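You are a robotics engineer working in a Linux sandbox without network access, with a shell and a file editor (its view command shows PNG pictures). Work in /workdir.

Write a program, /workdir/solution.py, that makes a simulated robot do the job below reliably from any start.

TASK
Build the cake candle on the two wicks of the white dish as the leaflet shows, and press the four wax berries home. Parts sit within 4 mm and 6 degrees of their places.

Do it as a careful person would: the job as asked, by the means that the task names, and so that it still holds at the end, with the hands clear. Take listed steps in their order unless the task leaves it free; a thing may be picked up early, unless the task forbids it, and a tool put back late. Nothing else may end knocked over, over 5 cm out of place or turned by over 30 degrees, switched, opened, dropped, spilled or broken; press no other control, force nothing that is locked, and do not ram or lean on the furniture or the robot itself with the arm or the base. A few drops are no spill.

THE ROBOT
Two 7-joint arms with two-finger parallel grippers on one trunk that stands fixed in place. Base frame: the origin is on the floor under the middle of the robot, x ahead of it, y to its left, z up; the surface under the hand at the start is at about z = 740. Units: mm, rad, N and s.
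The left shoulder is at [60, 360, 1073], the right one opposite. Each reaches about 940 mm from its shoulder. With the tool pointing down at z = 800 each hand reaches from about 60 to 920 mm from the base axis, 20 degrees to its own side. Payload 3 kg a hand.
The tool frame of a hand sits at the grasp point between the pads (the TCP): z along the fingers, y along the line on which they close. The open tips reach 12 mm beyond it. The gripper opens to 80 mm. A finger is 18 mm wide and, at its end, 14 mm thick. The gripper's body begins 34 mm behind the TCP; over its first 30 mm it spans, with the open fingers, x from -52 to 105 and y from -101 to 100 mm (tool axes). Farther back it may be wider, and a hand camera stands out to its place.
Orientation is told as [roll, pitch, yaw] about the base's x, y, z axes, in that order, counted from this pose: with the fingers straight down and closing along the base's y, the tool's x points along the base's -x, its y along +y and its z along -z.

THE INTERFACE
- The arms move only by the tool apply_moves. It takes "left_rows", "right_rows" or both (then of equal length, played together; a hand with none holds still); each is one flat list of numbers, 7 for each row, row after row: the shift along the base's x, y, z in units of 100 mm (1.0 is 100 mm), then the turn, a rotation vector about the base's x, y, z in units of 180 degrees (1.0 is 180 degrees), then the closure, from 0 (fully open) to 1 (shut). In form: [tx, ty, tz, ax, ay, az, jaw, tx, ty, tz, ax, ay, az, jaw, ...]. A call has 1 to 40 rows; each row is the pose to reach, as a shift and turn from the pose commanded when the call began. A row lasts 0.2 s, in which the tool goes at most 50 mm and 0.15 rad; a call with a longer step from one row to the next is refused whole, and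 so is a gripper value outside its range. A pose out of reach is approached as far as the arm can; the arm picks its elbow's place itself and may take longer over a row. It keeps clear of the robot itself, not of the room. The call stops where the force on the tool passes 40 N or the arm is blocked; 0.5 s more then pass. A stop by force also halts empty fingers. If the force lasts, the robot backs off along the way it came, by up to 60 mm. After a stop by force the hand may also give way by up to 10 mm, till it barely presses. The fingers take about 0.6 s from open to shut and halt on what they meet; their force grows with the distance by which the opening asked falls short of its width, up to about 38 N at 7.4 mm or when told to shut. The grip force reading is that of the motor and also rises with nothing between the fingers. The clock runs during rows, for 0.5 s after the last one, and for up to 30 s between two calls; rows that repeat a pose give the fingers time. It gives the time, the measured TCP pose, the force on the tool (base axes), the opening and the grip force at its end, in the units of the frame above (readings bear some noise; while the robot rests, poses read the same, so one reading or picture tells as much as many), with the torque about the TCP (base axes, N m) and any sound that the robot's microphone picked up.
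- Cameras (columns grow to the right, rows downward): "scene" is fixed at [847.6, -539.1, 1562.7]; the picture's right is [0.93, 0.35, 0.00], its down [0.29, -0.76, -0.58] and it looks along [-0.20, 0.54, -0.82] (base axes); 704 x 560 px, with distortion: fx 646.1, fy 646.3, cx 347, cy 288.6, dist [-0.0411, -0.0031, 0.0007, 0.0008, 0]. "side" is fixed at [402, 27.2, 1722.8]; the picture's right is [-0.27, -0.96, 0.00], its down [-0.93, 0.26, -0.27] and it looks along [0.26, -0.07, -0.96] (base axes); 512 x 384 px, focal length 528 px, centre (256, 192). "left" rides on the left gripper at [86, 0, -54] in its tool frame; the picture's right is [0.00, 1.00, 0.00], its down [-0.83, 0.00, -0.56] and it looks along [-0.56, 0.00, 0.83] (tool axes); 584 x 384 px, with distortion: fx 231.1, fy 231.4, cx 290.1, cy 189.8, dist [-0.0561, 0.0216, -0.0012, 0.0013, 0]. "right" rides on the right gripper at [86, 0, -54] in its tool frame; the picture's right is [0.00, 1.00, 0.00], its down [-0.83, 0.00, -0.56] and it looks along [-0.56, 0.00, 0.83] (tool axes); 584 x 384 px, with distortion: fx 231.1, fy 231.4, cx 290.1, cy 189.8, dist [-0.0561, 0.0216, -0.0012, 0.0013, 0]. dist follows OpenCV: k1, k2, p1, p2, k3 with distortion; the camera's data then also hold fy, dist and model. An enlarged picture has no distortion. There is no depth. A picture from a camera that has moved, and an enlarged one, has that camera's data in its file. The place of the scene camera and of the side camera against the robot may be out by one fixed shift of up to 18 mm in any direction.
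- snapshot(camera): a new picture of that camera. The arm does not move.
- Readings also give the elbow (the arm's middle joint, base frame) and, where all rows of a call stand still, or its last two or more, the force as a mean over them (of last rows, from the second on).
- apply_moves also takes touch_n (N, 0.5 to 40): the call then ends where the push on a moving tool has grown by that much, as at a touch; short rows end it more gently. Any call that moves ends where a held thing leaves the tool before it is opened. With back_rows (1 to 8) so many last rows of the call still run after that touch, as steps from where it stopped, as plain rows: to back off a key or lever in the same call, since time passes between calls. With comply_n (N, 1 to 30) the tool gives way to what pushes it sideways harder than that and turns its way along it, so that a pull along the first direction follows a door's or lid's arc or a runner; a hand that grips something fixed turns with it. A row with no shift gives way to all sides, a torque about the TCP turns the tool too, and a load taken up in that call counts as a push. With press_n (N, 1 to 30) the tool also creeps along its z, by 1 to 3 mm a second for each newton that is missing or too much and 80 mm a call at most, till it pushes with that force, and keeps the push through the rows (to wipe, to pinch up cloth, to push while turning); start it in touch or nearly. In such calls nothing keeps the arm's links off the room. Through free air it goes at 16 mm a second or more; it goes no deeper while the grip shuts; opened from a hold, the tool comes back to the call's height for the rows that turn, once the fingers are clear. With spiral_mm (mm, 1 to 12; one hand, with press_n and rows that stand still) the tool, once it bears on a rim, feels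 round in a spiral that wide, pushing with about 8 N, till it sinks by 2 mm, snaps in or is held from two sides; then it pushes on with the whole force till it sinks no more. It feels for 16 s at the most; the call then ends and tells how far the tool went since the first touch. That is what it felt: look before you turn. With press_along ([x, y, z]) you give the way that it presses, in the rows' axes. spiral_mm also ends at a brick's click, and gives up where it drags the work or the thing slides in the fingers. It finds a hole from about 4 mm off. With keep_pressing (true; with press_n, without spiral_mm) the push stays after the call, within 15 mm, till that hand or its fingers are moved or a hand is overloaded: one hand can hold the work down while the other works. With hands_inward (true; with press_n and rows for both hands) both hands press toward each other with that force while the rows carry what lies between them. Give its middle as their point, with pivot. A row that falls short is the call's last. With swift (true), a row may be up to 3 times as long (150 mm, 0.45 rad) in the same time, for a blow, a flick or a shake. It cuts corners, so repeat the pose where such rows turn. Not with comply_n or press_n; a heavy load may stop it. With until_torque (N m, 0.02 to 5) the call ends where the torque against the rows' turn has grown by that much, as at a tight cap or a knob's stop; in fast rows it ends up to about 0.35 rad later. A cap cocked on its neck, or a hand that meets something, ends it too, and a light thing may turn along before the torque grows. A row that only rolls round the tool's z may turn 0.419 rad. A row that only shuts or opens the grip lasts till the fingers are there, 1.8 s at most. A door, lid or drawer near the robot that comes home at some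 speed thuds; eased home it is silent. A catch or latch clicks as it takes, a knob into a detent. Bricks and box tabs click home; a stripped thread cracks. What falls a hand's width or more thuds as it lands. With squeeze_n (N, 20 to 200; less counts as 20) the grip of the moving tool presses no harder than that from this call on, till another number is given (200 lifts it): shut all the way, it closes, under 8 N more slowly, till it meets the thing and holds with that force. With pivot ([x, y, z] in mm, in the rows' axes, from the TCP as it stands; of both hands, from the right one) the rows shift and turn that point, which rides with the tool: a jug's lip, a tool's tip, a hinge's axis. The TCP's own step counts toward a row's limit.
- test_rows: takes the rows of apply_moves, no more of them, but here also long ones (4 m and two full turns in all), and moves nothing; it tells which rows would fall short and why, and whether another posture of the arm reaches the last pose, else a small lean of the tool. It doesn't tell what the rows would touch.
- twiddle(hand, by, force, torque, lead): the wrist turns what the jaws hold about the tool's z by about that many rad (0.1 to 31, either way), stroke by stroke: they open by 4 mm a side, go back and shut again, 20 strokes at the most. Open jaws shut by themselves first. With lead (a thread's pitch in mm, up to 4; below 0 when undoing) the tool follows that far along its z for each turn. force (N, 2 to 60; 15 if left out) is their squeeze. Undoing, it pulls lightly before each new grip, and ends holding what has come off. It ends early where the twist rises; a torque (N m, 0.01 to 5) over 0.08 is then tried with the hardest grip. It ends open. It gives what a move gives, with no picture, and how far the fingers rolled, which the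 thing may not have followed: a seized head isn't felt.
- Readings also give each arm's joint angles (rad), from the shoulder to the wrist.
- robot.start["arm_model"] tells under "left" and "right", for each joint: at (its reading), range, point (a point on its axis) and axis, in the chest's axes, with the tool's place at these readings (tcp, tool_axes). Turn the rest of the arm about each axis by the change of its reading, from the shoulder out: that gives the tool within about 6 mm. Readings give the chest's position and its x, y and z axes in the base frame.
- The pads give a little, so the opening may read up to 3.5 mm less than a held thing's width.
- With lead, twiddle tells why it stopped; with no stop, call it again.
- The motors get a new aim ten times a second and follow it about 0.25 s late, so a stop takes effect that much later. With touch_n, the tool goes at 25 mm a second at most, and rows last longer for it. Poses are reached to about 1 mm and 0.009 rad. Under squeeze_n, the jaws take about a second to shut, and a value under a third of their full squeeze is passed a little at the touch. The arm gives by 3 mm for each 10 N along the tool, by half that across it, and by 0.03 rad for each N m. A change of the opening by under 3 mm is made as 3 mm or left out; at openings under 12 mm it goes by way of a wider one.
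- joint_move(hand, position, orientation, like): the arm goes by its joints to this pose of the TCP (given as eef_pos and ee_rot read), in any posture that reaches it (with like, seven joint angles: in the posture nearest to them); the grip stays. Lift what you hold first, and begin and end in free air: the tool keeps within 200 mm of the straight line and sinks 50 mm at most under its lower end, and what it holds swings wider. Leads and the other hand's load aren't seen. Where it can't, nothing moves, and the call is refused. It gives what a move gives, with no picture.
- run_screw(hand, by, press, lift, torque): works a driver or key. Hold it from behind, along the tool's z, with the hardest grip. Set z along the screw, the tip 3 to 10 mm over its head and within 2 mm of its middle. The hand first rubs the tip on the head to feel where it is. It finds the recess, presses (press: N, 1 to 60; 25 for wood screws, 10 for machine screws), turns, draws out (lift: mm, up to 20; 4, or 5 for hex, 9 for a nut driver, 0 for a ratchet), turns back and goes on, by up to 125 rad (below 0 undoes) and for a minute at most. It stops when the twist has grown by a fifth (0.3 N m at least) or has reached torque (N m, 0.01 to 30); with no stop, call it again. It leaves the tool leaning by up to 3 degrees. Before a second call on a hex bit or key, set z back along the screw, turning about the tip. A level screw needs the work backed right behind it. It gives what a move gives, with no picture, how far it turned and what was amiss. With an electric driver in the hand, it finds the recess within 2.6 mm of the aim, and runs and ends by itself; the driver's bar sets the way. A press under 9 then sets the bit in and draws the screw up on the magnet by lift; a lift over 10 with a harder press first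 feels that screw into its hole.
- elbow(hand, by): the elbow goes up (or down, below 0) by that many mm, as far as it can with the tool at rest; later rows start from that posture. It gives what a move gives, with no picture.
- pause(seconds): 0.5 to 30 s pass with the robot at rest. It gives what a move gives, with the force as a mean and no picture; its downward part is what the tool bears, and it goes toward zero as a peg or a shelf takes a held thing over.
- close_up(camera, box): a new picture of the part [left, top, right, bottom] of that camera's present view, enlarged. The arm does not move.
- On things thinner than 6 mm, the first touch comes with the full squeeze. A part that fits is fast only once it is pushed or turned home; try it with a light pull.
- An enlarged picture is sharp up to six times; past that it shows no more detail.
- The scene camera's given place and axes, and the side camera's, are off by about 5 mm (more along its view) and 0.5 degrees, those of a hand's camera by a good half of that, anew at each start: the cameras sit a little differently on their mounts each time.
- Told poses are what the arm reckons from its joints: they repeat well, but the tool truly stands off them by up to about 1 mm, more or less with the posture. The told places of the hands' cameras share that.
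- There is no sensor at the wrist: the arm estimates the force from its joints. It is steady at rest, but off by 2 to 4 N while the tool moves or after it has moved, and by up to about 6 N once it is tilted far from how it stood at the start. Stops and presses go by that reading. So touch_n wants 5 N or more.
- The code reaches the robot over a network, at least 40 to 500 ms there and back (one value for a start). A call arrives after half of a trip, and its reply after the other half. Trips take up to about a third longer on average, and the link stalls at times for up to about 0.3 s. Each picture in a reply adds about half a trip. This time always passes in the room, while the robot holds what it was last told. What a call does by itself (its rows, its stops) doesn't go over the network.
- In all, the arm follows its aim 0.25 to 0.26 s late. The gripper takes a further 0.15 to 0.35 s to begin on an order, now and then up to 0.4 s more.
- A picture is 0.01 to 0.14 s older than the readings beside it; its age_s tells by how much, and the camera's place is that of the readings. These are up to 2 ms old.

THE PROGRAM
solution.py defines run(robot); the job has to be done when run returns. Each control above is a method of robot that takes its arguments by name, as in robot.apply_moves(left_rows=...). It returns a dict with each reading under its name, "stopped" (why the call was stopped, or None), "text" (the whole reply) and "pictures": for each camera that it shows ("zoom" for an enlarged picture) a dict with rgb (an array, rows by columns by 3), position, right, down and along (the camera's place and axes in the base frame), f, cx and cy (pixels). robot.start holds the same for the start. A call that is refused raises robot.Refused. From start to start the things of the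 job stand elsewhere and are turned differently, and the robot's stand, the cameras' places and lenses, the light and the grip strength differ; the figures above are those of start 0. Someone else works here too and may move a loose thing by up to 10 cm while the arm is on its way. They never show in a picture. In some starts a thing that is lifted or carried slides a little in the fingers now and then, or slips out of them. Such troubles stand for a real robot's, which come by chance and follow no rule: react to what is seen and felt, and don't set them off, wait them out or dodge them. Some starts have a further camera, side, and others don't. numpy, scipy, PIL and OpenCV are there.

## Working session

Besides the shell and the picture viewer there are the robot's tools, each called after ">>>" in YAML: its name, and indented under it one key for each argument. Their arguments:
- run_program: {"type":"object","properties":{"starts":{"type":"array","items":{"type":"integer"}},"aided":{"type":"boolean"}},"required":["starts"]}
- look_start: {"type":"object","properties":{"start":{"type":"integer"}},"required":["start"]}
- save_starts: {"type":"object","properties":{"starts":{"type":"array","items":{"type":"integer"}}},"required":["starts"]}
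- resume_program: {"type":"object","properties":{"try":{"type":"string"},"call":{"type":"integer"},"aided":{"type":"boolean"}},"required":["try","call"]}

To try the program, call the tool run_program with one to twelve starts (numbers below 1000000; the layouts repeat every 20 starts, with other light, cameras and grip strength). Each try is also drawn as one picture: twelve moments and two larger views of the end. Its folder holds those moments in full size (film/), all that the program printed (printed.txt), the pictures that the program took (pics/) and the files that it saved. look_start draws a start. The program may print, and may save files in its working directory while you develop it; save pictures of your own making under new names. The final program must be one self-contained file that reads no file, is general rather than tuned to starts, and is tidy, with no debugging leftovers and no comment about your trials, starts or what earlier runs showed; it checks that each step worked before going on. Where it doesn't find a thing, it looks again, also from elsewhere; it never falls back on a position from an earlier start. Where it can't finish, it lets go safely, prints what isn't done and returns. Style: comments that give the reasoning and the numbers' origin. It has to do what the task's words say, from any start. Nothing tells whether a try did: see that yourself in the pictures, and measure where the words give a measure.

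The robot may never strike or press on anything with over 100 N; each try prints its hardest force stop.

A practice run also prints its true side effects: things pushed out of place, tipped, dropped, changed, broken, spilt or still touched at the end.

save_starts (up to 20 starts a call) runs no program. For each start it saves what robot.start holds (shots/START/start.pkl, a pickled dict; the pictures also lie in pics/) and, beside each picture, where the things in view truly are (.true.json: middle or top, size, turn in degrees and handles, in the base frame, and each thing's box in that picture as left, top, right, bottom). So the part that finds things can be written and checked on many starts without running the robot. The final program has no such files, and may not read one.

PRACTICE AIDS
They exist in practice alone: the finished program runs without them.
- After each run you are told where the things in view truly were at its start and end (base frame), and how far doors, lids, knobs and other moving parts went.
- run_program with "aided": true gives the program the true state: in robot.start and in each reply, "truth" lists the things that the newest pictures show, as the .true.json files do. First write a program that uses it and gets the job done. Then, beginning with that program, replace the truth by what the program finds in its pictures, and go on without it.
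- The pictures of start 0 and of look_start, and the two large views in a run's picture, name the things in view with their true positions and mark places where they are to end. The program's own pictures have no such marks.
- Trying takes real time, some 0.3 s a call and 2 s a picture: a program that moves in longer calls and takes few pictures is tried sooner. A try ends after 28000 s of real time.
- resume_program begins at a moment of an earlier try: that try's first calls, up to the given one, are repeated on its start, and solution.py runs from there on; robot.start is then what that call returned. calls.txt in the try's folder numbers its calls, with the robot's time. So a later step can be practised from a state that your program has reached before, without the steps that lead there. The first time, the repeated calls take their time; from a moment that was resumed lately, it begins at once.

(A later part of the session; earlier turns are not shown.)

```bash
cd /workdir && cat src/b_view.py src/d_fit.py src/e_find.py src/f_scene.py
```

```text
# ---------------------------------------------------------------------------------------------
# Pictures
# ---------------------------------------------------------------------------------------------
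def camera_pose(picture):
    return axes(picture["position"], picture["right"], picture["along"])


class View:
    """One picture of a hand's camera, with the pose and the opening that the hand had."""

    def __init__(self, hand, picture, before=()):
        self.hand, self.before = hand, list(before)
        self.opening = hand.opening
        self.tool = camera_pose(picture) @ inv(hand.told_mount)
        self.tools = {other: self.tool if other is hand else other.pose for other in hand.body.hands}
        self.focal = np.array([picture["f"], picture.get("fy", picture["f"])])
        self.centre = np.array([picture["cx"], picture["cy"]])
        self.dist = np.array(picture.get("dist", np.zeros(5)), float)
        self.rgb = picture["rgb"]
        self.image = cv2.GaussianBlur(self.rgb.astype(np.float32), (0, 0), 0.8)
        self.size = np.array(self.rgb.shape[1::-1])

    @property
    def pose(self):
        return self.tool @ self.hand.mount

    @property
    def eye(self):
        return self.pose[:3, 3]

    def pixels(self, points, pose=None):
        """Where points of the base frame show; those behind the camera land far outside."""
        local = put(inv(self.pose if pose is None else pose), points)
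        xy = np.clip(local[..., :2] / np.maximum(local[..., 2:], 1e-3), -3, 3)
        if self.dist.any():
            k1, k2, p1, p2, _ = self.dist
            x, y = xy[..., 0], xy[..., 1]
            r2 = np.minimum(x * x + y * y, 3.0)      # the polynomial only holds within the picture
            gain = 1 + k1 * r2 + k2 * r2 * r2
            xy = np.stack([x * gain + 2 * p1 * x * y + p2 * (r2 + 2 * x * x),
                           y * gain + p1 * (r2 + 2 * y * y) + 2 * p2 * x * y], -1)
        return xy * self.focal + self.centre

    def shows(self, points):
        pixels = self.pixels(points)
        return np.all((pixels > 0) & (pixels < self.size), -1)

    def rays(self, pixels):
        xy = (np.asarray(pixels, float).reshape(-1, 1, 2) - self.centre) / self.focal
        xy = cv2.undistortPoints(xy, np.eye(3), self.dist)[:, 0]
        return unit(np.c_[xy, np.ones(len(xy))]) @ self.pose[:3, :3].T

    def on_plane(self, pixels, z):
        rays = self.rays(pixels)
        return self.eye + rays * (z - self.eye[2]) / np.minimum(rays[:, 2:], -1e-3)

    def scale(self, points):
        """Pixels per mm at these points."""
        return self.focal[0] / np.maximum(put(inv(self.pose), points)[..., 2], 1.0)

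    def sample(self, pixels, image=None):
        image = self.image if image is None else image
        grid = np.asarray(pixels, np.float32).reshape(len(pixels), -1, 2)
        values = cv2.remap(image, grid, None, cv2.INTER_LINEAR)
        return values.reshape(np.shape(pixels)[:-1] + image.shape[2:])

    def covered(self, solids):
        """The mask of the picture that these convex solids (each a set of points) hide."""
        mask = np.zeros(self.size[::-1], np.uint8)
        for points in solids:
            hull = cv2.convexHull(np.round(self.pixels(points)).astype(np.int32))
            cv2.fillConvexPoly(mask, hull, 1)
        return mask

    def clear(self, solids=(), margin=1.0):
        """The mask of what is hidden neither by the hand itself nor by these solids."""
        own = [put(self.tool, corners(box, margin)) for box in hand_boxes(self.opening)[:SEEN_BOXES]]
        mask = 1 - self.covered(own + self.before + list(solids))
        mask[[0, 1, -2, -1]] = mask[:, [0, 1, -2, -1]] = 0
        return mask

    def logs(self):
        """Log R/G, log B/G and log G of each pixel. The 3 calms the grain in the dark."""
        red, green, blue = np.moveaxis(np.log(self.image + 3), 2, 0)
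        return np.dstack([red - green, blue - green, green])

    def wood(self):
        """The wood's colour: the median of the yellow-brown pixels, far the most of the table."""
        logs = self.logs()[::3, ::3].reshape(-1, 3)
        hue = WOOD_HUE if self.hand.wood is None else self.hand.wood[:2]
        woody = np.all(np.abs(logs[:, :2] - hue) < (0.12, 0.22), 1)
        if woody.mean() < 0.05 and self.hand.wood is not None:
            return self.hand.wood
        return np.median(logs[woody] if woody.any() else logs, 0)

    @cached_property
    def colours(self):
        """Each pixel's colour in the terms of COLOUR."""
        return self.logs() - np.r_[self.hand.wood[:2], self.wood()[2]].astype(np.float32)

    def mask(self, kind):
        """The pixels that have the colour of this kind of thing."""
        if kind in PROFILE:            # berries are dark in green and lean to magenta, like nothing near them
            red, blue = self.colours[..., 0] + WOOD_HUE[0], self.colours[..., 1] + WOOD_HUE[1]
            if kind == "strawberry":
                sure, maybe = (red > 0.65) & (blue > -0.35), (red > 0.5) & (blue > -0.45) & (blue < red - 0.55)
            else:
                sure = (red + blue > 0.33) & (blue > 0.08) & (red < 0.65) & (blue > red - 0.25)
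                maybe = (red + blue > 0.03) & (blue > red - 0.38) & (red > 0.1) & (self.colours[..., 2] < -0.3)
            # Blur mixes a thin peg with what lies behind it, so near sure pixels the test is milder.
            return sure | (maybe & (cv2.dilate(sure.astype(np.uint8), np.ones((17, 17))) > 0))
        middle, spread = COLOUR["white" if kind in ("cream", "dish") else kind]
        return np.all(np.abs(self.colours - middle) < spread, -1)


# ---------------------------------------------------------------------------------------------
# Measuring: a part's outline is laid over the pictures and moved till it fits
# ---------------------------------------------------------------------------------------------
def slab(size, rings, corner=4.5):
    """A block with rounded corners, from rings of (inset, height) over its underside's middle."""
    points = []
    for (inset, z), quarter, step in product(rings, range(4), range(4)):
        angle = (quarter + step / 3) * np.pi / 2
        sign = np.sign([np.cos((quarter + 0.5) * np.pi / 2), np.sin((quarter + 0.5) * np.pi / 2)])
        centre = sign * (np.array(size) / 2 - corner - inset)
        points.append([*(centre + corner * np.array([np.cos(angle), np.sin(angle)])), z])
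    return np.array(points)


def lathe(profile):
    """A round solid about the z axis, from (z, radius) pairs."""
    angles = np.arange(24) * np.pi / 12
    return np.array([[r * np.cos(a), r * np.sin(a), z] for z, r in profile for a in angles])


# Each shape is a list of convex pieces. The cream's beaded rim is taken at its mean size.
SHAPES = {kind: [slab(LAYER, [(0, 0), (0, thickness)])] for kind, thickness in THICKNESS.items()}
SHAPES["cream"] = [slab(LAYER, [(4, 0), (2.2, 1.8), (0.9, 5), (2.2, 8.2), (4, 10)])]
SHAPES["dish"] = [slab(DISH, [(0.5, 2), (0, 4), (0, 7), (1.5, DISH_TOP)], 5)]
SHAPES["block"] = [slab(BLOCK[:2], [(0, 0), (0, BLOCK[2])])]
TOP_FACES = {kind: [slab(LAYER, [(0, THICKNESS[kind])])] for kind in THICKNESS if kind != "cream"}
SHAPES.update({kind: [lathe(profile), lathe(PEG)] for kind, profile in PROFILE.items()})
# A finger pad's outline as its own camera sees it, from the middle of its gripping face.
SHAPES["pad"] = [np.array([[side * x, y, z] for side in (1, -1) for y in (0.6, 9.4)
                           for x, z in ((9.45, -5.3), (9.45, 6.2), (8.7, 9.1), (6.55, 11.25), (3.65, 12))])]


@cache
def surface_points(kind):
    points = np.vstack(SHAPES[kind])
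    if kind in PROFILE:
        return points
    (x, y, top) = points.max(0)
    return np.array(list(product(np.linspace(-x, x, int(x / 2.5)), np.linspace(-y, y, int(y / 2.5)), (top / 3, top))))


@dataclass(eq=False)
class Part:
    kind: str
    pose: np.ndarray       # of a slab: its underside's middle, x along it; of a berry: z to the tip

    @property
    def place(self):
        return self.pose[:3, 3]

    @property
    def is_berry(self):
        return self.kind in PROFILE

    def surface(self):
        """Points on it, close enough together that no finger passes between them."""
        return put(self.pose, surface_points(self.kind))

    def solids(self, margin=0.0):
        """The convex pieces in the base frame, each blown up by the margin."""
        return [put(self.pose, piece + margin * np.sign(piece - piece.mean(0))) for piece in SHAPES[self.kind]]


def outline(view, pieces, pose):
    """Points of convex pieces on their common outline in a view, with pixels and outward normals."""
    found, hulls = [], []
    for piece in pieces:
        pixels = view.pixels(put(pose, piece)).astype(np.float32)
        order = cv2.convexHull(pixels, returnPoints=False)[:, 0]
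        order = np.r_[order, order[0]]
        run = np.r_[0, np.cumsum(norm(np.diff(pixels[order], axis=0), axis=1))]
        stops = np.linspace(0, run[-1], int(np.clip(run[-1] / 4, 24, 140)), endpoint=False)
        points, ahead = [np.stack([np.interp(stops + lead, run, piece[order, k]) for k in range(3)], 1) for lead in (0, 0.5)]
        here = view.pixels(put(pose, points))
        tangents = unit(view.pixels(put(pose, ahead)) - here)
        found.append((points, here, tangents[:, ::-1] * (1, -1)))
        hulls.append(pixels[order])
    bare = [[all(cv2.pointPolygonTest(hull, tuple(pixel), True) < -2 for k, hull in enumerate(hulls) if k != own)
             for pixel in found[own][1]] for own in range(len(found))]
    return [np.vstack([piece[column][keep] for piece, keep in zip(found, bare)]) for column in range(3)]


def likeness(view, kind, solids=()):
    """1 where a view has the part's colour, -1 where not, 0 where the hand or a solid is before it."""
    return (2 * view.mask(kind).astype(np.float32) - 1) * view.clear(solids)


class Trace:
    """Where a part's outline truly runs in a view, within a reach (mm) of where it is expected."""

    def __init__(self, view, like, kind, pose, reach):
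        points, pixels, normals = outline(view, TOP_FACES.get(kind, SHAPES[kind]), pose)
        scale = view.scale(put(pose, points))
        span = int(np.clip(reach * np.median(scale), 3, 90)) + 4
        steps = np.arange(-span, span + 1.0)
        lines = view.sample(pixels[:, None] + steps[:, None] * normals[:, None], like)
        seen = np.all(lines[:, span - 4:span + 5] != 0, 1)
        # Going outward, the part ends where the longest run of its colour ends.
        total = np.cumsum(lines - 1e-3, axis=1)
        end = np.argmax(total - np.minimum.accumulate(total, axis=1), axis=1)
        near = np.take_along_axis(lines, np.clip(end[:, None] + np.arange(-3, 5), 0, 2 * span), 1)
        good = (near[:, :3].mean(1) > 0.3) & (near[:, -3:].mean(1) < -0.3) & (end >= 3) & (end < 2 * span - 3)
        shift = steps[end] + 0.5
        if kind in TOP_FACES:
            # Where a side shows beyond the top's edge, only its shade marks that edge. It is
            # taken once the other edges have brought the outline close.
            side = np.sum((view.pixels(put(pose, points * (1, 1, 0))) - pixels) * normals, 1)
            shift[side > 1] = 0
            good = np.where(side > 1, (side > 4) & (reach < 2.5) & seen & (lines[:, span - 3] > 0), good)
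            seen &= (side <= 1) | (side > 4)
        # The colour test shifts a blurred edge a little; the steepest change of colour does not.
        fine = shift[:, None] + np.arange(-3.5, 4, 0.5)
        colours = view.sample(pixels[:, None] + fine[..., None] * normals[:, None])
        weight = np.sum((colours[:, 2:] - colours[:, :-2]) ** 2, axis=2) ** 2 + 1e-6
        shift = np.sum(weight * fine[:, 1:-1], 1) / weight.sum(1)
        self.view, self.points, self.normals, self.scale = view, points[good], normals[good], scale[good]
        self.pixels = (pixels + shift[:, None] * normals)[good]
        self.visible = np.count_nonzero(seen | good)

    def misfit(self, pose, camera=None):
        """By how many mm the outline at this pose passes each traced point."""
        return np.sum((self.view.pixels(put(pose, self.points), camera) - self.pixels) * self.normals, 1) / self.scale


def fit(kind, guess, views, slack, reach=8.0, solids=(), holder=None):
    """The pose that fits these views best, and the share of the visible outline that agrees with it.

    slack tells how far the pose may be from the guess, along and about its own axes (mm, rad).
    The pose of a part that a hand holds is given and returned in that hand's frame.
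    """
    likes = [likeness(view, kind, solids) for view in views]
    slack = np.array(slack, float)
    # Knobbly outlines may run a little inside or outside the shape, which is no sign of distance.
    swell = 0.0 if kind in TOP_FACES else 0.1 if kind == "dish" else 0.5
    state = np.zeros(10)

    def pose_of(state):
        return guess @ frame(state[:3] * slack[:3], state[3:6] * slack[3:])

    def shown(state):
        """The part's pose for each view. The two arms' told poses disagree by up to 2 mm."""
        if holder is None:
            return [pose_of(state)] * len(views)
        return [frame(2 * state[7:] * (view.hand is not holder)) @ view.tools[holder] @ pose_of(state) for view in views]

    def errors(state):
        return [trace.misfit(pose) + swell * state[6] for trace, pose in zip(traces, shown(state))]

    for width in np.maximum([reach, reach * 0.6, reach * 0.3, 1.5, 1.0], 1.0):
        traces = [Trace(view, like, kind, pose, width) for view, like, pose in zip(views, likes, shown(state))]
        state = least_squares(lambda s: np.r_[tamed(np.concatenate(errors(s)), width / 2), s], state, max_nfev=8).x
    agreeing = sum(np.count_nonzero(np.abs(error) < 1 + 1 / trace.scale) for trace, error in zip(traces, errors(state)))
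    return pose_of(state), agreeing / max(sum(trace.visible for trace in traces), 24)


def tamed(errors, width):
    """Errors whose squares grow only slowly beyond the width, so that stray ones count for little."""
    return np.sign(errors) * width * np.sqrt(np.log1p((errors / width) ** 2))


def calibrate(hand, views, parts):
    """Finds how the camera truly sits on the hand, and with that where these flat parts lie.

    It is the one mount with which all views agree on the parts and show the pads in their places.
    """
    sightings = [(view, likeness(view, part.kind), k) for view in views for k, part in enumerate(parts) if view.shows(part.place)]
    pads = [(view, 2 * view.mask("pad").astype(np.float32) - 1, view.tool @ flat(0, 0, 0, turn) @ frame((0, view.opening / 2, 0)))
            for view in views for turn in (0, np.pi)]
    state = np.zeros(6 + 3 * len(parts))

    def unpack(state):
        mount = hand.told_mount @ frame(state[:3], state[3:6] / 200)
        return mount, [part.pose @ flat(x, y, 0, turn / 50) for part, (x, y, turn) in zip(parts, state[6:].reshape(-1, 3))]

    for reach in (12, 8, 4, 2, 1.5):
< truncated lines 291-325 >
...argin))[:, :2] - MAP_CORNER) / CELL).astype(np.int32)
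    return cv2.fillConvexPoly(mask, cv2.convexHull(cells[:, ::-1].copy()), 1) > 0


def best_rectangle(said, size, hollow):
    """The rectangle that is fullest, but for its hollow, and has least round it: score (to 1.5) and pose."""
    offsets = np.stack(np.meshgrid(*[np.arange(-36, 37) * CELL] * 2, indexing="ij"), -1)
    best = (-np.inf, None)
    for yaw in np.radians(np.arange(0, 180, 4)):
        local = np.abs(offsets @ flat(0, 0, 0, yaw)[:2, :2])
        outside = np.max(local - np.array(size) / 2, -1)
        inner, ring = (outside < -1) & np.any(2 * local >= hollow, -1), (outside > 2) & (outside < 12)
        scores = cv2.filter2D(said, -1, inner / inner.sum() - 0.5 * ring / ring.sum(), borderType=cv2.BORDER_CONSTANT)
        cell = np.unravel_index(np.argmax(scores), scores.shape)
        if scores[cell] > best[0]:
            best = (scores[cell], flat(*GRID[cell], TABLE, yaw))
    return best


def find_slab(views, kind, barred, neutral=()):
    """A layer or the dish outside the barred cells, or None. Neutral colours count neither way."""
    images = [likeness(view, kind) for view in views]
    for (view, image), colour in product(zip(views, images), neutral):
        image[view.mask(colour)] = 0
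    # Of the dish only the rim counts, which the cake leaves bare.
    size, hollow, top = (DISH, np.add(LAYER, 12), DISH_TOP) if kind == "dish" else (LAYER, (0, 0), THICKNESS[kind])
    score, pose = best_rectangle(np.where(barred, -0.3, votes(views, images, TABLE + top)), size, hollow)
    note('slab', kind, score, pose[:2, 3])
    return Part(kind, pose) if score > 0.8 else None


def berry_spots(view, kind):
    """The pixels in the middle of the blobs that have a berry's colour and about its size."""
    mask = cv2.morphologyEx(view.mask(kind).astype(np.uint8), cv2.MORPH_CLOSE, np.ones((3, 3)))
    count, _, stats, middles = cv2.connectedComponentsWithStats(mask)
    if count < 2:
        return np.zeros((0, 2))
    # A berry shows about 300 square mm; the margins allow for slant and for a berry on the cake.
    area = stats[1:, cv2.CC_STAT_AREA] / view.scale(view.on_plane(middles[1:], TABLE + 10)) ** 2
    return middles[1:][(area > 70) & (area < 1100)]


def find_berries(views, kind):
    """Where the rays to blobs of this colour cross, as points in the order of their support."""
    rays = [(view, view.rays(spots)) for view in views if len(spots := berry_spots(view, kind))]
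    clear = {view: view.clear() for view in views}
    found = []
    for (one, these), (two, those) in combinations(rays, 2):
        for this, that in product(these, those):
            lengths = np.linalg.lstsq(np.c_[this, -that], two.eye - one.eye, rcond=None)[0]
            ends = one.eye + lengths[0] * this, two.eye + lengths[1] * that
            point = np.mean(ends, 0)
            if this @ that > 0.98 or norm(ends[0] - ends[1]) > 6 or not TABLE + 2 < point[2] < TABLE + WICK_TOP + 10:
                continue
            misses = np.array([norm(np.cross(point - view.eye, directions), axis=1).min() for view, directions in rays])
            seeing = sum(view.sample(view.pixels(point[None]), clear[view])[0] for view in views)
            if np.count_nonzero(misses < 7) > 0.55 * seeing:
                found.append((np.sum(np.maximum(7 - misses, 0)), point))
    points = []
    for _, point in sorted(found, key=lambda entry: -entry[0]):
        if all(norm(point - other) > 15 for other in points):
            points.append(point)
    return points


def berry_near(views, kind, point):
    """The middle of the berry that these close views show within 25 mm of the point."""
    rows, sums = [np.eye(3) * 0.02], [point * 0.02]        # with one view, the distance stays as it was
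    for view in views:
        scale = view.scale(point)
        # Wearing 3.5 mm off the blob takes away the peg and parts berries that touch.
        body = cv2.distanceTransform(ndimage.binary_fill_holes(view.mask(kind)).astype(np.uint8), cv2.DIST_L2, 3) > 3.5 * scale
        middles = cv2.connectedComponentsWithStats(body.astype(np.uint8))[3][1:]
        misses = norm(middles - view.pixels(point), axis=1) / scale
        if misses.min(initial=99) > 25:
            raise Trouble(f"the {kind} is not where it was")
        ray = view.rays(middles[np.argmin(misses)])[0]
        rows.append(np.eye(3) - np.outer(ray, ray))
        sums.append(rows[-1] @ view.eye)
    return np.linalg.lstsq(np.vstack(rows), np.concatenate(sums), rcond=None)[0]


def lying_berry(views, kind, point, *known):
    """The pose of the berry at this point, and how well it agrees: it is tried in all directions."""
    likes = [np.maximum(likeness(view, kind), -0.4) for view in views]     # masks err on the small side

    def cover(pose):
        return sum(like[view.covered(Part(kind, pose).solids()) > 0].sum() / view.scale(point) ** 2 for view, like in zip(views, likes))

    # From upright: a blackberry rests at 87 degrees and a strawberry at 114; either may lean or stand.
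    guesses = [flat(*point, heading) @ frame(turn=(0, tilt, 0))
               for heading in np.radians(np.arange(0, 360, 20)) for tilt in np.radians([20, 55, 87, 114, 160])]
    fits = [fit(kind, guess, views, (4, 4, 4, 0.4, 0.4, 0), 5) for guess in (*sorted(guesses, key=cover)[-3:], *known)]
    return max(fits, key=lambda found: cover(found[0]))


def socket_near(view, point):
    """The middle of the dark hole that a close view shows in the icing within 7 mm of the point."""
    green = view.image[..., 1]
    dark = (green < 0.55 * np.percentile(green, 70)).astype(np.uint8)
    _, _, stats, middles = cv2.connectedComponentsWithStats(dark)
    for area, middle in zip(stats[:, cv2.CC_STAT_AREA] / view.scale(point) ** 2, middles):
        hole = view.on_plane(middle, point[2] - 0.6)[0]        # the dark begins within the 1.2 mm chamfer
        if 18 < area < 70 and norm(hole - point) < 7:          # 6 mm wide; a wick's hole is 4
            note('socket', hole - point, area)
            return np.r_[hole[:2], point[2]]
    raise Trouble("the socket does not show")


def table_images(views, parts):
    """1 where a view shows bare table or one of the parts, -1 where it shows something else."""
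    solids = [solid for part in parts for solid in part.solids(5)]
    return [(2 * (view.mask("wood") | view.mask("mat") | view.covered(solids)).astype(np.float32) - 1) * view.clear() for view in views]


def table_ends(views):
    """The x of the table's near edge, and the frame of the leaflet's foot (x from the robot away)."""
    middle = np.abs(GRID[0, :, 1]) < 300
    bare, xs, ys = votes(views, table_images(views, []), TABLE)[:, middle], GRID[:, 0, 0], GRID[0, middle, 1]
    near = xs[np.argmin(np.cumsum(bare[:100] + 0.3, axis=0), 0)]
    far = xs[150 + np.argmax(np.cumsum(bare[150:], axis=0), 0)]
    # The leaflet hides the table over more than half of this width, from one straight line on.
    slope, x = max(product(np.arange(-0.2, 0.2, 0.01), xs[150:230]), key=lambda line: np.sum(np.maximum(5 - np.abs(far - line[0] * ys - line[1]), 0)))
    return np.median(near), flat(x, 0, TABLE, -np.arctan(slope))


def find_blocks(views):
    """The berry block has the table's colour, so it is known by its row of four dark holes."""
    images = []
    for view in views:
        green = view.colours[..., 2]
        dark = cv2.morphologyEx(green, cv2.MORPH_BLACKHAT, np.ones((9, 9))) > 0.3
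        images.append((2 * cv2.dilate(dark.astype(np.float32), np.ones((3, 3))) - 1) * view.clear())
    labels, _ = ndimage.label(votes(views, images, TABLE + BLOCK[2]) > 0.2)
    holes = np.array([GRID[patch].mean((0, 1)) for patch in ndimage.find_objects(labels) if max(labels[patch].shape) < 7])
    blocks = []
    for a, b in combinations(holes, 2):
        if abs(norm(b - a) - 3 * BLOCK_PITCH) < 4 and all(norm(holes - a - (b - a) * k / 3, axis=1).min() < 3.5 for k in (1, 2)):
            blocks.append(Part("block", flat(*(a + b) / 2, TABLE, np.arctan2(*(b - a)[::-1]))))
    return blocks


def find_clutter(views, parts, near, foot):
    """Points that fill the other things: the room through which nearly no view sees the table."""
    images = table_images(views, parts)
    for view, image in zip(views, images):
        rows, columns = np.nonzero(image < 0)
        spots = view.on_plane(np.c_[columns, rows], TABLE)
        image[rows, columns] *= (spots[:, 0] > near + 6) & (put(inv(foot), spots)[:, 0] < -8)    # not floor or leaflet
    points = []
    for z in TABLE + np.arange(6, 64, 8):                                     # the tape gun is 58 high
        cells = GRID[ndimage.binary_opening(votes(views, images, z) < -0.6, np.ones((3, 3)))]
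        points.append(np.c_[cells, np.full(len(cells), z + 3)])
    return np.vstack(points)


# ---------------------------------------------------------------------------------------------
# What stands where
# ---------------------------------------------------------------------------------------------
LEAFLET_LEAN = np.radians(17)          # it leans back by about 20 degrees
LEAFLET_TOP = TABLE + 280


class Scene:
    """The latest knowledge of the table, and how much room it leaves a hand."""

    def __init__(self):
        self.dish = None
        self.stacked = 0               # layers of ORDER that are on the wicks
        self.seated = []               # entries of SOCKETS whose berry is in ...
        self.pressed = []              # ... and has snapped home
        self.loose = []                # layers and berries that lie about
        self.clutter = np.zeros((0, 3))
        self.near, self.foot = 0.0, frame((2000, 0, TABLE))

    def seat(self, level):
        """Where the layer with this index belongs."""
        return raised(self.dish.pose, DISH_TOP + sum(THICKNESS[kind] for kind in ORDER[:level]))

    def socket(self, along):
        """Where the berry at this place along the icing belongs."""
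        return self.seat(len(ORDER)) @ frame((along, 0, -BASE))

    def cake(self):
        """What is on the dish."""
        return ([Part(kind, self.seat(level)) for level, kind in enumerate(ORDER[:self.stacked])]
                + [Part(kind, self.socket(along)) for along, kind in self.seated])

    def wicks(self):
        return put(self.dish.pose, [(along, 0, z) for along in WICKS for z in np.arange(WICK_TOP, DISH_TOP, -4)])

    def obstacles(self, but=None):
        parts = [self.dish] + self.cake() + self.loose
        return np.vstack([self.clutter, self.wicks()] + [part.surface() for part in parts if part is not but])

    def beyond_foot(self, points):
        return put(inv(self.foot), points)[..., 0]

    def room(self, pose, opening, obstacles, load=None):
        """A hand's least distance from the obstacles and the leaflet (30 at most), and from the table."""
        boxes = hand_boxes(opening)
        if load is not None:
            held = np.vstack(load.solids())
            boxes = np.r_[boxes, [np.c_[held.min(0), held.max(0)]]]
        points = put(pose, np.vstack([corners(box) for box in boxes]))
        low = points[points[:, 2] < LEAFLET_TOP]
        leaflet = (low[:, 2] - TABLE) * np.sin(LEAFLET_LEAN) - self.beyond_foot(low) * np.cos(LEAFLET_LEAN)
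        close = np.all((obstacles > points.min(0) - 30) & (obstacles < points.max(0) + 30), 1)
        local = put(inv(pose), obstacles[close])
        outside = np.maximum(np.maximum(boxes[:, None, :, 0] - local, local - boxes[:, None, :, 1]), 0)
        return min(norm(outside, axis=2).min(initial=30), leaflet.min(initial=30)), points[:, 2].min() - TABLE

    def free_spots(self, radius):
        """Places on the table with this much room round them, the roomiest first."""
        obstacles = self.obstacles()
        spots = GRID[::5, ::5].reshape(-1, 2)
        spots = spots[(spots[:, 0] > self.near + 60) & (np.abs(spots[:, 1]) < 300)]
        spots = spots[self.beyond_foot(np.c_[spots, np.full(len(spots), TABLE)]) < -100]
        to_any = KDTree(obstacles[:, :2]).query(spots)[0]
        # The palm is 101 mm to either side and 46 mm over the finger tips.
        to_tall = KDTree(obstacles[obstacles[:, 2] > TABLE + 30, :2]).query(spots)[0]
        merit = np.minimum(to_any, radius + 35) + 0.4 * np.minimum(to_tall, 140) - 0.04 * norm(spots - (550, 0), axis=1)
        return [spots[k] for k in np.argsort(-merit) if to_any[k] > radius]

    def has_grown(self, views):
        """Whether the next layer's colour shows where its top face belongs."""
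        if self.stacked == len(ORDER):
            return False
        kind = ORDER[self.stacked]
        face = put(self.seat(self.stacked), slab(LAYER, [(5, THICKNESS[kind])]))
        shown = np.concatenate([view.mask(kind)[view.covered([face]) * view.clear() > 0] for view in views])
        note('face', kind, shown.mean())
        return np.count_nonzero(shown) > 0.7 * len(shown)

    def update(self, views):
        """Finds the dish and the loose layers roughly."""
        self.near, self.foot = table_ends(views)
        barred = self.beyond_foot(np.dstack([GRID, np.full(GRID.shape[:2], TABLE)])) > -4
        dish = find_slab(views, "dish", barred, set(ORDER[:self.stacked + (self.dish is not None)]) - {"cream"})
        if dish is None:
            raise Trouble("the dish does not show")
        if self.dish is not None and abs(wrap(yaw_of(dish.pose) - yaw_of(self.dish.pose))) > np.pi / 2:
            dish.pose = dish.pose @ flat(0, 0, 0, np.pi)        # keeps the sockets' sides as they were
        self.dish, self.loose = dish, []
        self.stacked += self.has_grown(views)                   # one that slid home by itself
        barred |= footprint(dish, 3)
        for kind in ORDER[self.stacked:]:
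            layer = find_slab(views, kind, barred)
            if layer is not None:
                self.loose.append(layer)
                barred |= footprint(layer, -3)

    def add_berries(self, views):
        """Finds the berries that are not yet seated; other red things are larger or lie off the table."""
        cake = self.cake()
        for kind in PROFILE:
            points = [point for point in find_berries(views, kind)
                      if self.beyond_foot(point) < 0 and all(norm(point - part.place) > 12 for part in cake if part.is_berry)]
            wanted = sum(entry[1] == kind and entry not in self.seated for entry in SOCKETS)
            for point in points[:wanted]:
                seeing = [view for view in views if view.sample(view.pixels(point[None]), view.clear())[0]]
                closest = sorted(seeing, key=lambda view: norm(view.eye - point))[:4]
                self.loose.append(Part(kind, lying_berry(closest, kind, point)[0]))

    def add_clutter(self, views):
        blocks = [block.surface() for block in find_blocks(views)]
        self.clutter = np.vstack(blocks + [find_clutter(views, [self.dish] + self.cake() + self.loose, self.near, self.foot)])
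```

```bash
cd /workdir && cat tmp/full.py res.sh build.sh dbg.py; cat tmp/sheet.py; ls runs runs/027_start4; cat runs/027_start4/notes.txt | cut -c1-220
```

```text
import sys; sys.path.insert(0,'/workdir')
from lib import *
import dbg
def run(robot):
    dbg.attach(robot); dbg.count(robot); dbg.checkpoints(); job=Job(robot)
    try: job.work()
    finally: dbg.finish()
#!/bin/bash
# res.sh RUN CALL 'python body'
cd /workdir; ./build.sh; python - "$@" <<'PY'
import sys
s=open('tmp/resume_tpl.py').read().replace('RUN',sys.argv[1]).replace('CALL',sys.argv[2]).replace('BODY',sys.argv[3] if len(sys.argv)>3 else 'job.work()')
open('solution.py','w').write(s)
PY
#!/bin/bash
cd /workdir; cat src/[a-z]_*.py > lib.py
"development only: records every view and call"
import pickle, numpy as np, time
import lib
LOG=[]; CALLS=[]
def attach(robot):
    oi=lib.View.__init__
    def init(s,hand,picture,before=()):
        oi(s,hand,picture,before); s.n=len(LOG)
        st=hand.body.state
        LOG.append(dict(picture,before=before,tools={h.name:p for h,p in s.tools.items()},tag=TAG[0],hand=hand.name,opening=s.opening,told=hand.told_mount,mount=hand.mount,wood=hand.wood,t=st['t'],state={k:v for k,v in st.items() if k.startswith(('left_','right_'))}))
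    lib.View.__init__=init
TAG=['']
def save(): pickle.dump(LOG,open('log.pkl','wb'))
class FH:
    def __init__(s,e): s.name=e['hand']; s.told_mount=e['told']; s.mount=e['mount']; s.wood=e['wood']; s.opening=e['opening']; s.side=1 if s.name=='left' else -1; s.body=type('B',(),{'hands':[]})
def load(run,shared=False):
    L=pickle.load(open(f'/workdir/runs/{run}/log.pkl','rb')); H={}; V=[]
    for e in L:
        h=H.setdefault(e['hand'],FH(e)) if shared else FH(e)
        h.opening=e['opening']; v=lib.View(h,e,e.get('before',())); v.e=e; v.tag=e['tag']; V.append(v)
    return V
def fmt(x):
    if isinstance(x,(tuple,list,np.ndarray)) and np.ndim(x)>0: return '['+' '.join(fmt(y) for y in x)+']'
    if isinstance(x,(float,np.floating,np.ndarray)): return f'{float(x):.2f}' if abs(x)<10 else f'{float(x):.1f}'
    return str(x)
NOTES=[]
def note(*a):
    NOTES.append(f'{len(LOG)-1} c{NC[0]} '+' '.join(fmt(x) for x in a))
NC=[0]
lib.note=note
def count(robot):
    for n in('apply_moves','snapshot','close_up','test_rows','pause','joint_move','elbow'):
        def wrap(f,n=n):
            def g(*a,**k):
                NC[0]+=1; r=f(*a,**k)
                t=r.get('text','') if isinstance(r,dict) else ''
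                if 'sound' in t or 'heard' in t or 'click' in t or 'thud' in t: note('SOUND',[l for l in t.split('\n') if any(w in l for w in('sound','heard','click','thud'))])
                if n=='test_rows' and 'in reach' not in t or 'fall short' in t and 'eef' not in t: note('CANNOT',t[:300].replace('\n',' | '))
                return r
            return g
        setattr(robot,n,wrap(getattr(robot,n)))
def finish():
    save(); open('notes.txt','w').write('\n'.join(NOTES)+'\n')
def checkpoints(names=('add_layer','add_berry','hand_over','insert','press_home','thread')):
    "saves the job's state as each step begins"
    for n in names:
        def wrap(f,n):
            def g(job,*a,**k):
                r=job.body.robot; job.body.robot=None
                st=job.body.state; job.body.state={k:v for k,v in st.items() if k!='pictures'}
                pickle.dump(job,open(f'state_{NC[0]}.pkl','wb')); job.body.robot=r; job.body.state=st
                note('>>',n,*[getattr(x,'name',x) for x in a])
                return f(job,*a,**k)
            return g
        setattr(lib.Job,n,wrap(getattr(lib.Job,n),n))
def restore(robot,run,call):
    job=pickle.load(open(f'/workdir/runs/{run}/state_{call}.pkl','rb')); job.body.robot=robot; NC[0]=call
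    return job
import pickle,sys,cv2,numpy as np,glob
def sheet(ims,out,cols=2,w=584,h=385,tags=None):
    P=[]
    for k,i in enumerate(ims):
        s=min(w/i.shape[1],h/i.shape[0]); i=cv2.resize(i,None,fx=s,fy=s,interpolation=cv2.INTER_AREA if s<1 else cv2.INTER_CUBIC)
        o=np.zeros((h,w,3),np.uint8); i=i[:h,:w]; o[:i.shape[0],:i.shape[1]]=i
        if tags: cv2.putText(o,tags[k],(3,14),0,.5,(255,255,0),1)
        P.append(o)
    while len(P)%cols: P.append(P[0]*0)
    cv2.imwrite(out,np.vstack([np.hstack(P[k:k+cols]) for k in range(0,len(P),cols)])[:,:,::-1])
if __name__=='__main__':
    L=pickle.load(open(sys.argv[1]+'/log.pkl','rb')); cols=int(sys.argv[2]); w=int(sys.argv[3])
    idx=eval(sys.argv[4]) if len(sys.argv)>4 else range(len(L))
    sheet([L[i]['rgb'] for i in idx],'/workdir/tmp/s.png',cols,w,int(w*385/584),[f"{i} {L[i]['tag']}" for i in idx])
runs:
002_start1
003_start0
004_start0
005_start0
006_start0
008_start0
009_start0
010_start0
011_start0
011_start16
011_start18
011_start5
012_start4
013_start4
014_start4
015_start4
016_start4
017_start4
018_start4
019_start4
020_start4
021_start4
022_start4
023_start4
024_start4
025_start4
026_start4
027_start4

runs/027_start4:
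calls.txt
film
film.png
log.pkl
notes.txt
pics
printed.txt
solution.py
state_349.pkl
state_393.pkl
state_419.pkl
state_449.pkl
state_464.pkl
state_496.pkl
state_523.pkl
state_554.pkl
-1 c349 >> add_berry -48.0 strawberry
1 c358 measure strawberry [562.1 59.8 750.8] [1.31 0.05] 108.5 0.87
1 c359 grasp left 4.24 False [562.2 59.4 755.3] [0.00 0.00 0.00] [10.7 3.30]
1 c365 shut 19.4 18.4
3 c385 measure strawberry [479.7 -0.61 751.0] [0.36 0.06] 109.4 0.79
3 c386 grasp right 0.05 True [468.0 -12.4 762.2] [0.00 19.4 0.00] [30.0 7.88]
3 c392 pinch 4.90 5.40 3.00
3 c392 shut 5.40 3.00
3 c393 >> hand_over right
5 c405 offer [480.0 0.00 905.0] [-21.2 0.10 6.32] [-1.00 -0.01 0.00] 0.98
7 c412 offer [480.0 0.00 905.0] [-18.1 -0.09 5.88] [-1.00 -0.00 0.01] 0.98
7 c416 taken 18.7 18.4
7 c419 >> insert left -48.0
10 c431 inspect [-0.43 0.16 6.43] [-0.42 0.12 6.63] [-0.01 -0.00 -1.00] [-0.32 0.19 23.4] 0.87
10 c432 CANNOT right hand would fall short: row 3 (row 3: the arm would meet the other arm; short by 0.0 mm and 0.175 rad; another posture of the arm reaches the last pose)
10 c433 CANNOT right hand would fall short: row 3 (row 3: the arm would meet the other arm; short by 0.0 mm and 0.175 rad; another posture of the arm reaches the last pose)
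11 c440 icing [0.35 -1.45 0.99] 0.94
12 c441 socket [0.66 0.19 -0.60] 24.7
12 c447 insert 1.32 [-1.20 -0.40 3.60] 19.1
12 c449 >> press_home -48.0 strawberry
13 c453 icing [0.40 -1.40 0.75] 0.92
14 c454 stands [1.52 1.34 0.99] 0.94
14 c458 touch 4.93 [647.4 -71.7 858.8] [-0.70 0.80 0.90]
14 c459 press 8 [648.4 -72.1 858.3] [-1.90 0.50 8.70]
14 c460 press 10 [648.4 -72.1 858.3] [-2.50 1.70 9.30]
14 c461 press 12 [648.3 -72.3 858.1] [-2.30 1.20 11.7]
14 c462 SOUND [heard: snap]
14 c462 press 14 [648.3 -72.3 856.9] [-3.00 3.40 13.6]
14 c462 keys {'heard': 'snap'}
14 c464 >> add_berry 48.0 strawberry
16 c476 measure strawberry [683.5 -138.5 749.5] [0.75 3.12] 115.1 0.90
18 c486 measure strawberry [683.8 -139.9 750.6] [1.79 0.04] 117.5 0.86
18 c487 grasp right 0.64 True [672.8 -129.7 764.0] [9.22 27.6 0.00] [11.1 6.12]
18 c491 pinch 4.90 5.00 0.90
18 c495 pinch 4.70 4.70 2.70
18 c495 shut 4.70 2.70
18 c496 >> hand_over right
20 c508 offer [480.0 0.00 905.0] [-20.7 -0.00 6.47] [-0.99 0.00 -0.10] 0.93
22 c515 offer [480.0 0.00 905.0] [-17.2 -0.31 5.67] [-1.00 0.00 -0.08] 0.95
22 c520 taken 17.3 18.6
22 c523 >> insert left 48.0
25 c535 inspect [-0.24 -0.54 6.47] [-0.06 0.09 5.93] [-0.01 0.00 -1.00] [0.17 0.06 22.7] 0.88
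25 c536 CANNOT right hand would fall short: row 3 (row 3: the arm would meet the other arm; short by 0.0 mm and 0.314 rad; another posture of the arm reaches the last pose)
25 c537 CANNOT right hand would fall short: row 3 (row 3: the arm would meet the other arm; short by 0.0 mm and 0.244 rad; another posture of the arm reaches the last pose)
26 c545 icing [-0.07 -0.59 0.70] 0.97
27 c546 socket [0.92 -0.16 -0.60] 24.4
27 c552 insert 1.12 [-0.50 1.00 3.10] 17.3
27 c554 >> press_home 48.0 strawberry
28 c558 icing [-0.05 -1.22 0.66] 1.00
29 c559 stands [1.58 1.40 1.01] 0.84
29 c563 touch 4.85 [648.6 24.4 858.7] [1.10 -0.20 -0.20]
29 c564 press 8 [648.6 24.3 858.3] [-0.50 0.30 7.80]
29 c565 press 10 [648.9 24.4 858.2] [-1.20 0.70 10.0]
29 c566 press 12 [649.1 24.2 858.2] [-1.20 0.80 11.7]
29 c567 SOUND [heard: snap]
29 c567 press 14 [648.8 24.3 857.0] [-3.90 2.90 13.7]
29 c567 keys {'heard': 'snap'}
```

```bash
cd /workdir && sed -n 180,191p src/d_fit.py; sed -n 1,28p src/e_find.py; sed -n 484,497p runs/027_start4/calls.txt | cut -c1-300; cat tmp/resume_tpl.py; cat > solution.py <<'E'
def run(robot):
    print(robot.start['right_gripper_width'], robot.start['right_finger_force'], robot.start['right_wrist_force'])
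E
```

```text
        def misfit(state):
            mount, poses = unpack(state)
            errors = [trace.misfit(poses[k], trace.view.tool @ mount) for trace, k in traces]
            errors += [2 * trace.misfit(pose, trace.view.tool @ mount) for trace, pose in pad_traces]
            return np.r_[tamed(np.concatenate(errors), reach / 4), state / 10]

        state = least_squares(misfit, state, max_nfev=6).x
    hand.mount, poses = unpack(state)
    for part, pose in zip(parts, poses):
        part.pose = pose


# ---------------------------------------------------------------------------------------------
# Finding: the views vote on a map of the table
# ---------------------------------------------------------------------------------------------
CELL = 3.0
MAP_CORNER = np.array([270.0, -510.0])      # the map covers what the hands can reach
GRID = np.stack(np.meshgrid(np.arange(260), np.arange(340), indexing="ij"), -1) * CELL + MAP_CORNER


def votes(views, images, z):
    """For each cell of the map at this height, the mean of what the images (1, -1, 0) say."""
    points = np.dstack([GRID, np.full(GRID.shape[:2], z)])
    said = np.array([view.sample(view.pixels(points), image) for view, image in zip(views, images)])
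    return said.sum(0) / np.maximum(np.abs(said).sum(0), 1)


def footprint(part, margin=0.0):
    """The map's cells under a part."""
    mask = np.zeros(GRID.shape[:2], np.uint8)
    cells = np.round((np.vstack(part.solids(margin))[:, :2] - MAP_CORNER) / CELL).astype(np.int32)
    return cv2.fillConvexPoly(mask, cv2.convexHull(cells[:, ::-1].copy()), 1) > 0


def best_rectangle(said, size, hollow):
    """The rectangle that is fullest, but for its hollow, and has least round it: score (to 1.5) and pose."""
    offsets = np.stack(np.meshgrid(*[np.arange(-36, 37) * CELL] * 2, indexing="ij"), -1)
    best = (-np.inf, None)
    for yaw in np.radians(np.arange(0, 180, 4)):
        local = np.abs(offsets @ flat(0, 0, 0, yaw)[:2, :2])
484 555.5 s apply_moves
485 555.6 s close_up
486 557.3 s apply_moves
487 558.4 s test_rows
488 559.3 s apply_moves
489 561.5 s apply_moves
490 563.3 s apply_moves
491 564.4 s pause
492 565.7 s apply_moves
493 566.8 s pause
494 567.9 s apply_moves
495 569.0 s pause
496 570.1 s apply_moves
497 570.8 s test_rows
import sys; sys.path.insert(0,'/workdir')
from lib import *
import dbg
def run(robot):
    dbg.attach(robot); dbg.count(robot); job=dbg.restore(robot,'RUN',CALL); dbg.checkpoints()
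    try:
        BODY
    finally: dbg.finish()
```

>>> resume_program:
  try: "027_start4"
  call: 491

```text
start 4: the program ran to its end; ended at 564 s after 0 calls; force stops 0; side effects: cc berry3 broken; cc berry3 is still touched; picture: runs/028_start4/film.png
truly, at the start (base frame, mm): wicked cake dish middle [647.0, -22.0, 787.0], turned -91.0 degrees; brown wax sponge middle [771.0, 161.0, 747.0], turned -90.0 degrees; wax cream layer middle [521.0, -148.0, 745.0], turned -8.0 degrees; pink wax sponge middle [544.0, -253.0, 747.0], turned -27.0 degrees; wax cream layer middle [547.0, 174.0, 745.0], turned -85.0 degrees; yellow wax sponge middle [465.0, -7.0, 747.0], turned -63.0 degrees; green wax icing middle [708.0, -201.0, 746.0], turned -177.0 degrees; wax strawberry middle [561.0, 60.0, 750.0], turned 103.0 degrees; wax blackberry middle [634.0, 103.0, 749.0], turned 118.0 degrees; wax blackberry middle [432.0, -126.0, 749.0], turned -75.0 degrees; wax strawberry middle [684.0, -139.0, 750.0], turned 4.0 degrees; red tape gun middle [603.0, 326.0, 769.0], turned 0.0 degrees; brown carton right wall middle [570.0, 505.0, 744.0], turned to 2.0 degrees (shut 90.0, open 0.0); brown carton right bottom flap middle [490.0, 505.0, 744.0], turned to -0.0 degrees (shut 90.0, open 0.0); brown carton right top flap middle [650.0, 505.0, 744.0], turned to -0.0 degrees (shut 90.0, open 0.0); brown carton back wall middle [570.0, 535.0, 750.0], turned to 178.0 degrees (shut 90.0, open 0.0)
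truly, at the end (base frame, mm): wicked cake dish middle [647.0, -22.0, 787.0], turned -91.0 degrees; brown wax sponge middle [647.0, -21.0, 756.0], turned -90.0 degrees; wax cream layer middle [647.0, -23.0, 768.0], turned 90.0 degrees; pink wax sponge middle [647.0, -21.0, 780.0], turned -90.0 degrees; wax cream layer middle [647.0, -21.0, 792.0], turned -91.0 degrees; yellow wax sponge middle [647.0, -22.0, 804.0], turned -91.0 degrees; green wax icing middle [647.0, -22.0, 816.0], turned 89.0 degrees; wax strawberry middle [647.0, -70.0, 829.0], turned -136.0 degrees; wax blackberry middle [647.0, -35.0, 827.0], turned 85.0 degrees; wax blackberry middle [647.0, -9.0, 827.0], turned -89.0 degrees; wax strawberry middle [683.0, -139.0, 750.0], turned 3.0 degrees; berry block middle [740.0, -15.0, 748.0], turned -90.0 degrees; unwicked tin middle [712.0, -408.0, 753.0], turned -90.0 degrees; unwicked tin middle [620.0, -408.0, 753.0], turned -90.0 degrees; wick bar middle [817.0, -388.0, 745.0], turned 0.0 degrees; cake candle leaflet middle [960.0, -27.0, 873.0], turned -91.0 degrees
truly, parts that move: brown carton right wall turns from 90 (shut) to 0 (open) degrees: 2 at the start, 2 to 2 on the way, 2 at the end; brown carton right bottom flap turns from 90 (shut) to 0 (open) degrees: -0 at the start, -0 to -0 on the way, -0 at the end; brown carton right top flap turns from 90 (shut) to 0 (open) degrees: -0 at the start, -0 to -0 on the way, -0 at the end; brown carton back wall turns from 90 (shut) to 0 (open) degrees: 178 at the start, 178 to 178 on the way, 178 at the end; brown carton back bottom flap turns from 90 (shut) to 0 (open) degrees: 0 at the start, 0 to 0 on the way, 0 at the end
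5.0 1.6 [-1.1, 1.5, 1.7]
```

>>> resume_program:
  try: "027_start4"
  call: 489

```text
start 4: the program ran to its end; ended at 562 s after 0 calls; force stops 0; side effects: none; picture: runs/029_start4/film.png
truly, at the start (base frame, mm): wicked cake dish middle [647.0, -22.0, 787.0], turned -91.0 degrees; brown wax sponge middle [771.0, 161.0, 747.0], turned -90.0 degrees; wax cream layer middle [521.0, -148.0, 745.0], turned -8.0 degrees; pink wax sponge middle [544.0, -253.0, 747.0], turned -27.0 degrees; wax cream layer middle [547.0, 174.0, 745.0], turned -85.0 degrees; yellow wax sponge middle [465.0, -7.0, 747.0], turned -63.0 degrees; green wax icing middle [708.0, -201.0, 746.0], turned -177.0 degrees; wax strawberry middle [561.0, 60.0, 750.0], turned 103.0 degrees; wax blackberry middle [634.0, 103.0, 749.0], turned 118.0 degrees; wax blackberry middle [432.0, -126.0, 749.0], turned -75.0 degrees; wax strawberry middle [684.0, -139.0, 750.0], turned 4.0 degrees; red tape gun middle [603.0, 326.0, 769.0], turned 0.0 degrees; brown carton right wall middle [570.0, 505.0, 744.0], turned to 2.0 degrees (shut 90.0, open 0.0); brown carton right bottom flap middle [490.0, 505.0, 744.0], turned to -0.0 degrees (shut 90.0, open 0.0); brown carton right top flap middle [650.0, 505.0, 744.0], turned to -0.0 degrees (shut 90.0, open 0.0); brown carton back wall middle [570.0, 535.0, 750.0], turned to 178.0 degrees (shut 90.0, open 0.0)
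truly, at the end (base frame, mm): wicked cake dish middle [647.0, -22.0, 787.0], turned -91.0 degrees; brown wax sponge middle [647.0, -21.0, 756.0], turned -90.0 degrees; wax cream layer middle [647.0, -23.0, 768.0], turned 90.0 degrees; pink wax sponge middle [647.0, -21.0, 780.0], turned -90.0 degrees; wax cream layer middle [647.0, -21.0, 792.0], turned -91.0 degrees; yellow wax sponge middle [647.0, -22.0, 804.0], turned -91.0 degrees; green wax icing middle [647.0, -22.0, 816.0], turned 89.0 degrees; wax strawberry middle [647.0, -70.0, 829.0], turned -136.0 degrees; wax blackberry middle [647.0, -35.0, 827.0], turned 85.0 degrees; wax blackberry middle [647.0, -9.0, 827.0], turned -89.0 degrees; wax strawberry middle [684.0, -139.0, 750.0], turned 4.0 degrees; berry block middle [740.0, -15.0, 748.0], turned -90.0 degrees; unwicked tin middle [712.0, -408.0, 753.0], turned -90.0 degrees; unwicked tin middle [620.0, -408.0, 753.0], turned -90.0 degrees; wick bar middle [817.0, -388.0, 745.0], turned 0.0 degrees; cake candle leaflet middle [960.0, -27.0, 873.0], turned -91.0 degrees
truly, parts that move: brown carton right wall turns from 90 (shut) to 0 (open) degrees: 2 at the start, 2 to 2 on the way, 2 at the end; brown carton right bottom flap turns from 90 (shut) to 0 (open) degrees: -0 at the start, -0 to -0 on the way, -0 at the end; brown carton right top flap turns from 90 (shut) to 0 (open) degrees: -0 at the start, -0 to -0 on the way, -0 at the end; brown carton back wall turns from 90 (shut) to 0 (open) degrees: 178 at the start, 178 to 178 on the way, 178 at the end; brown carton back bottom flap turns from 90 (shut) to 0 (open) degrees: 0 at the start, 0 to 0 on the way, 0 at the end
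12.6 0.0 [-1.2, 1.5, 1.7]
```

```bash
cd /workdir && python tmp/sheet.py runs/027_start4 2 584 "[15,16,17,18]"
```

```text
(no output)
```

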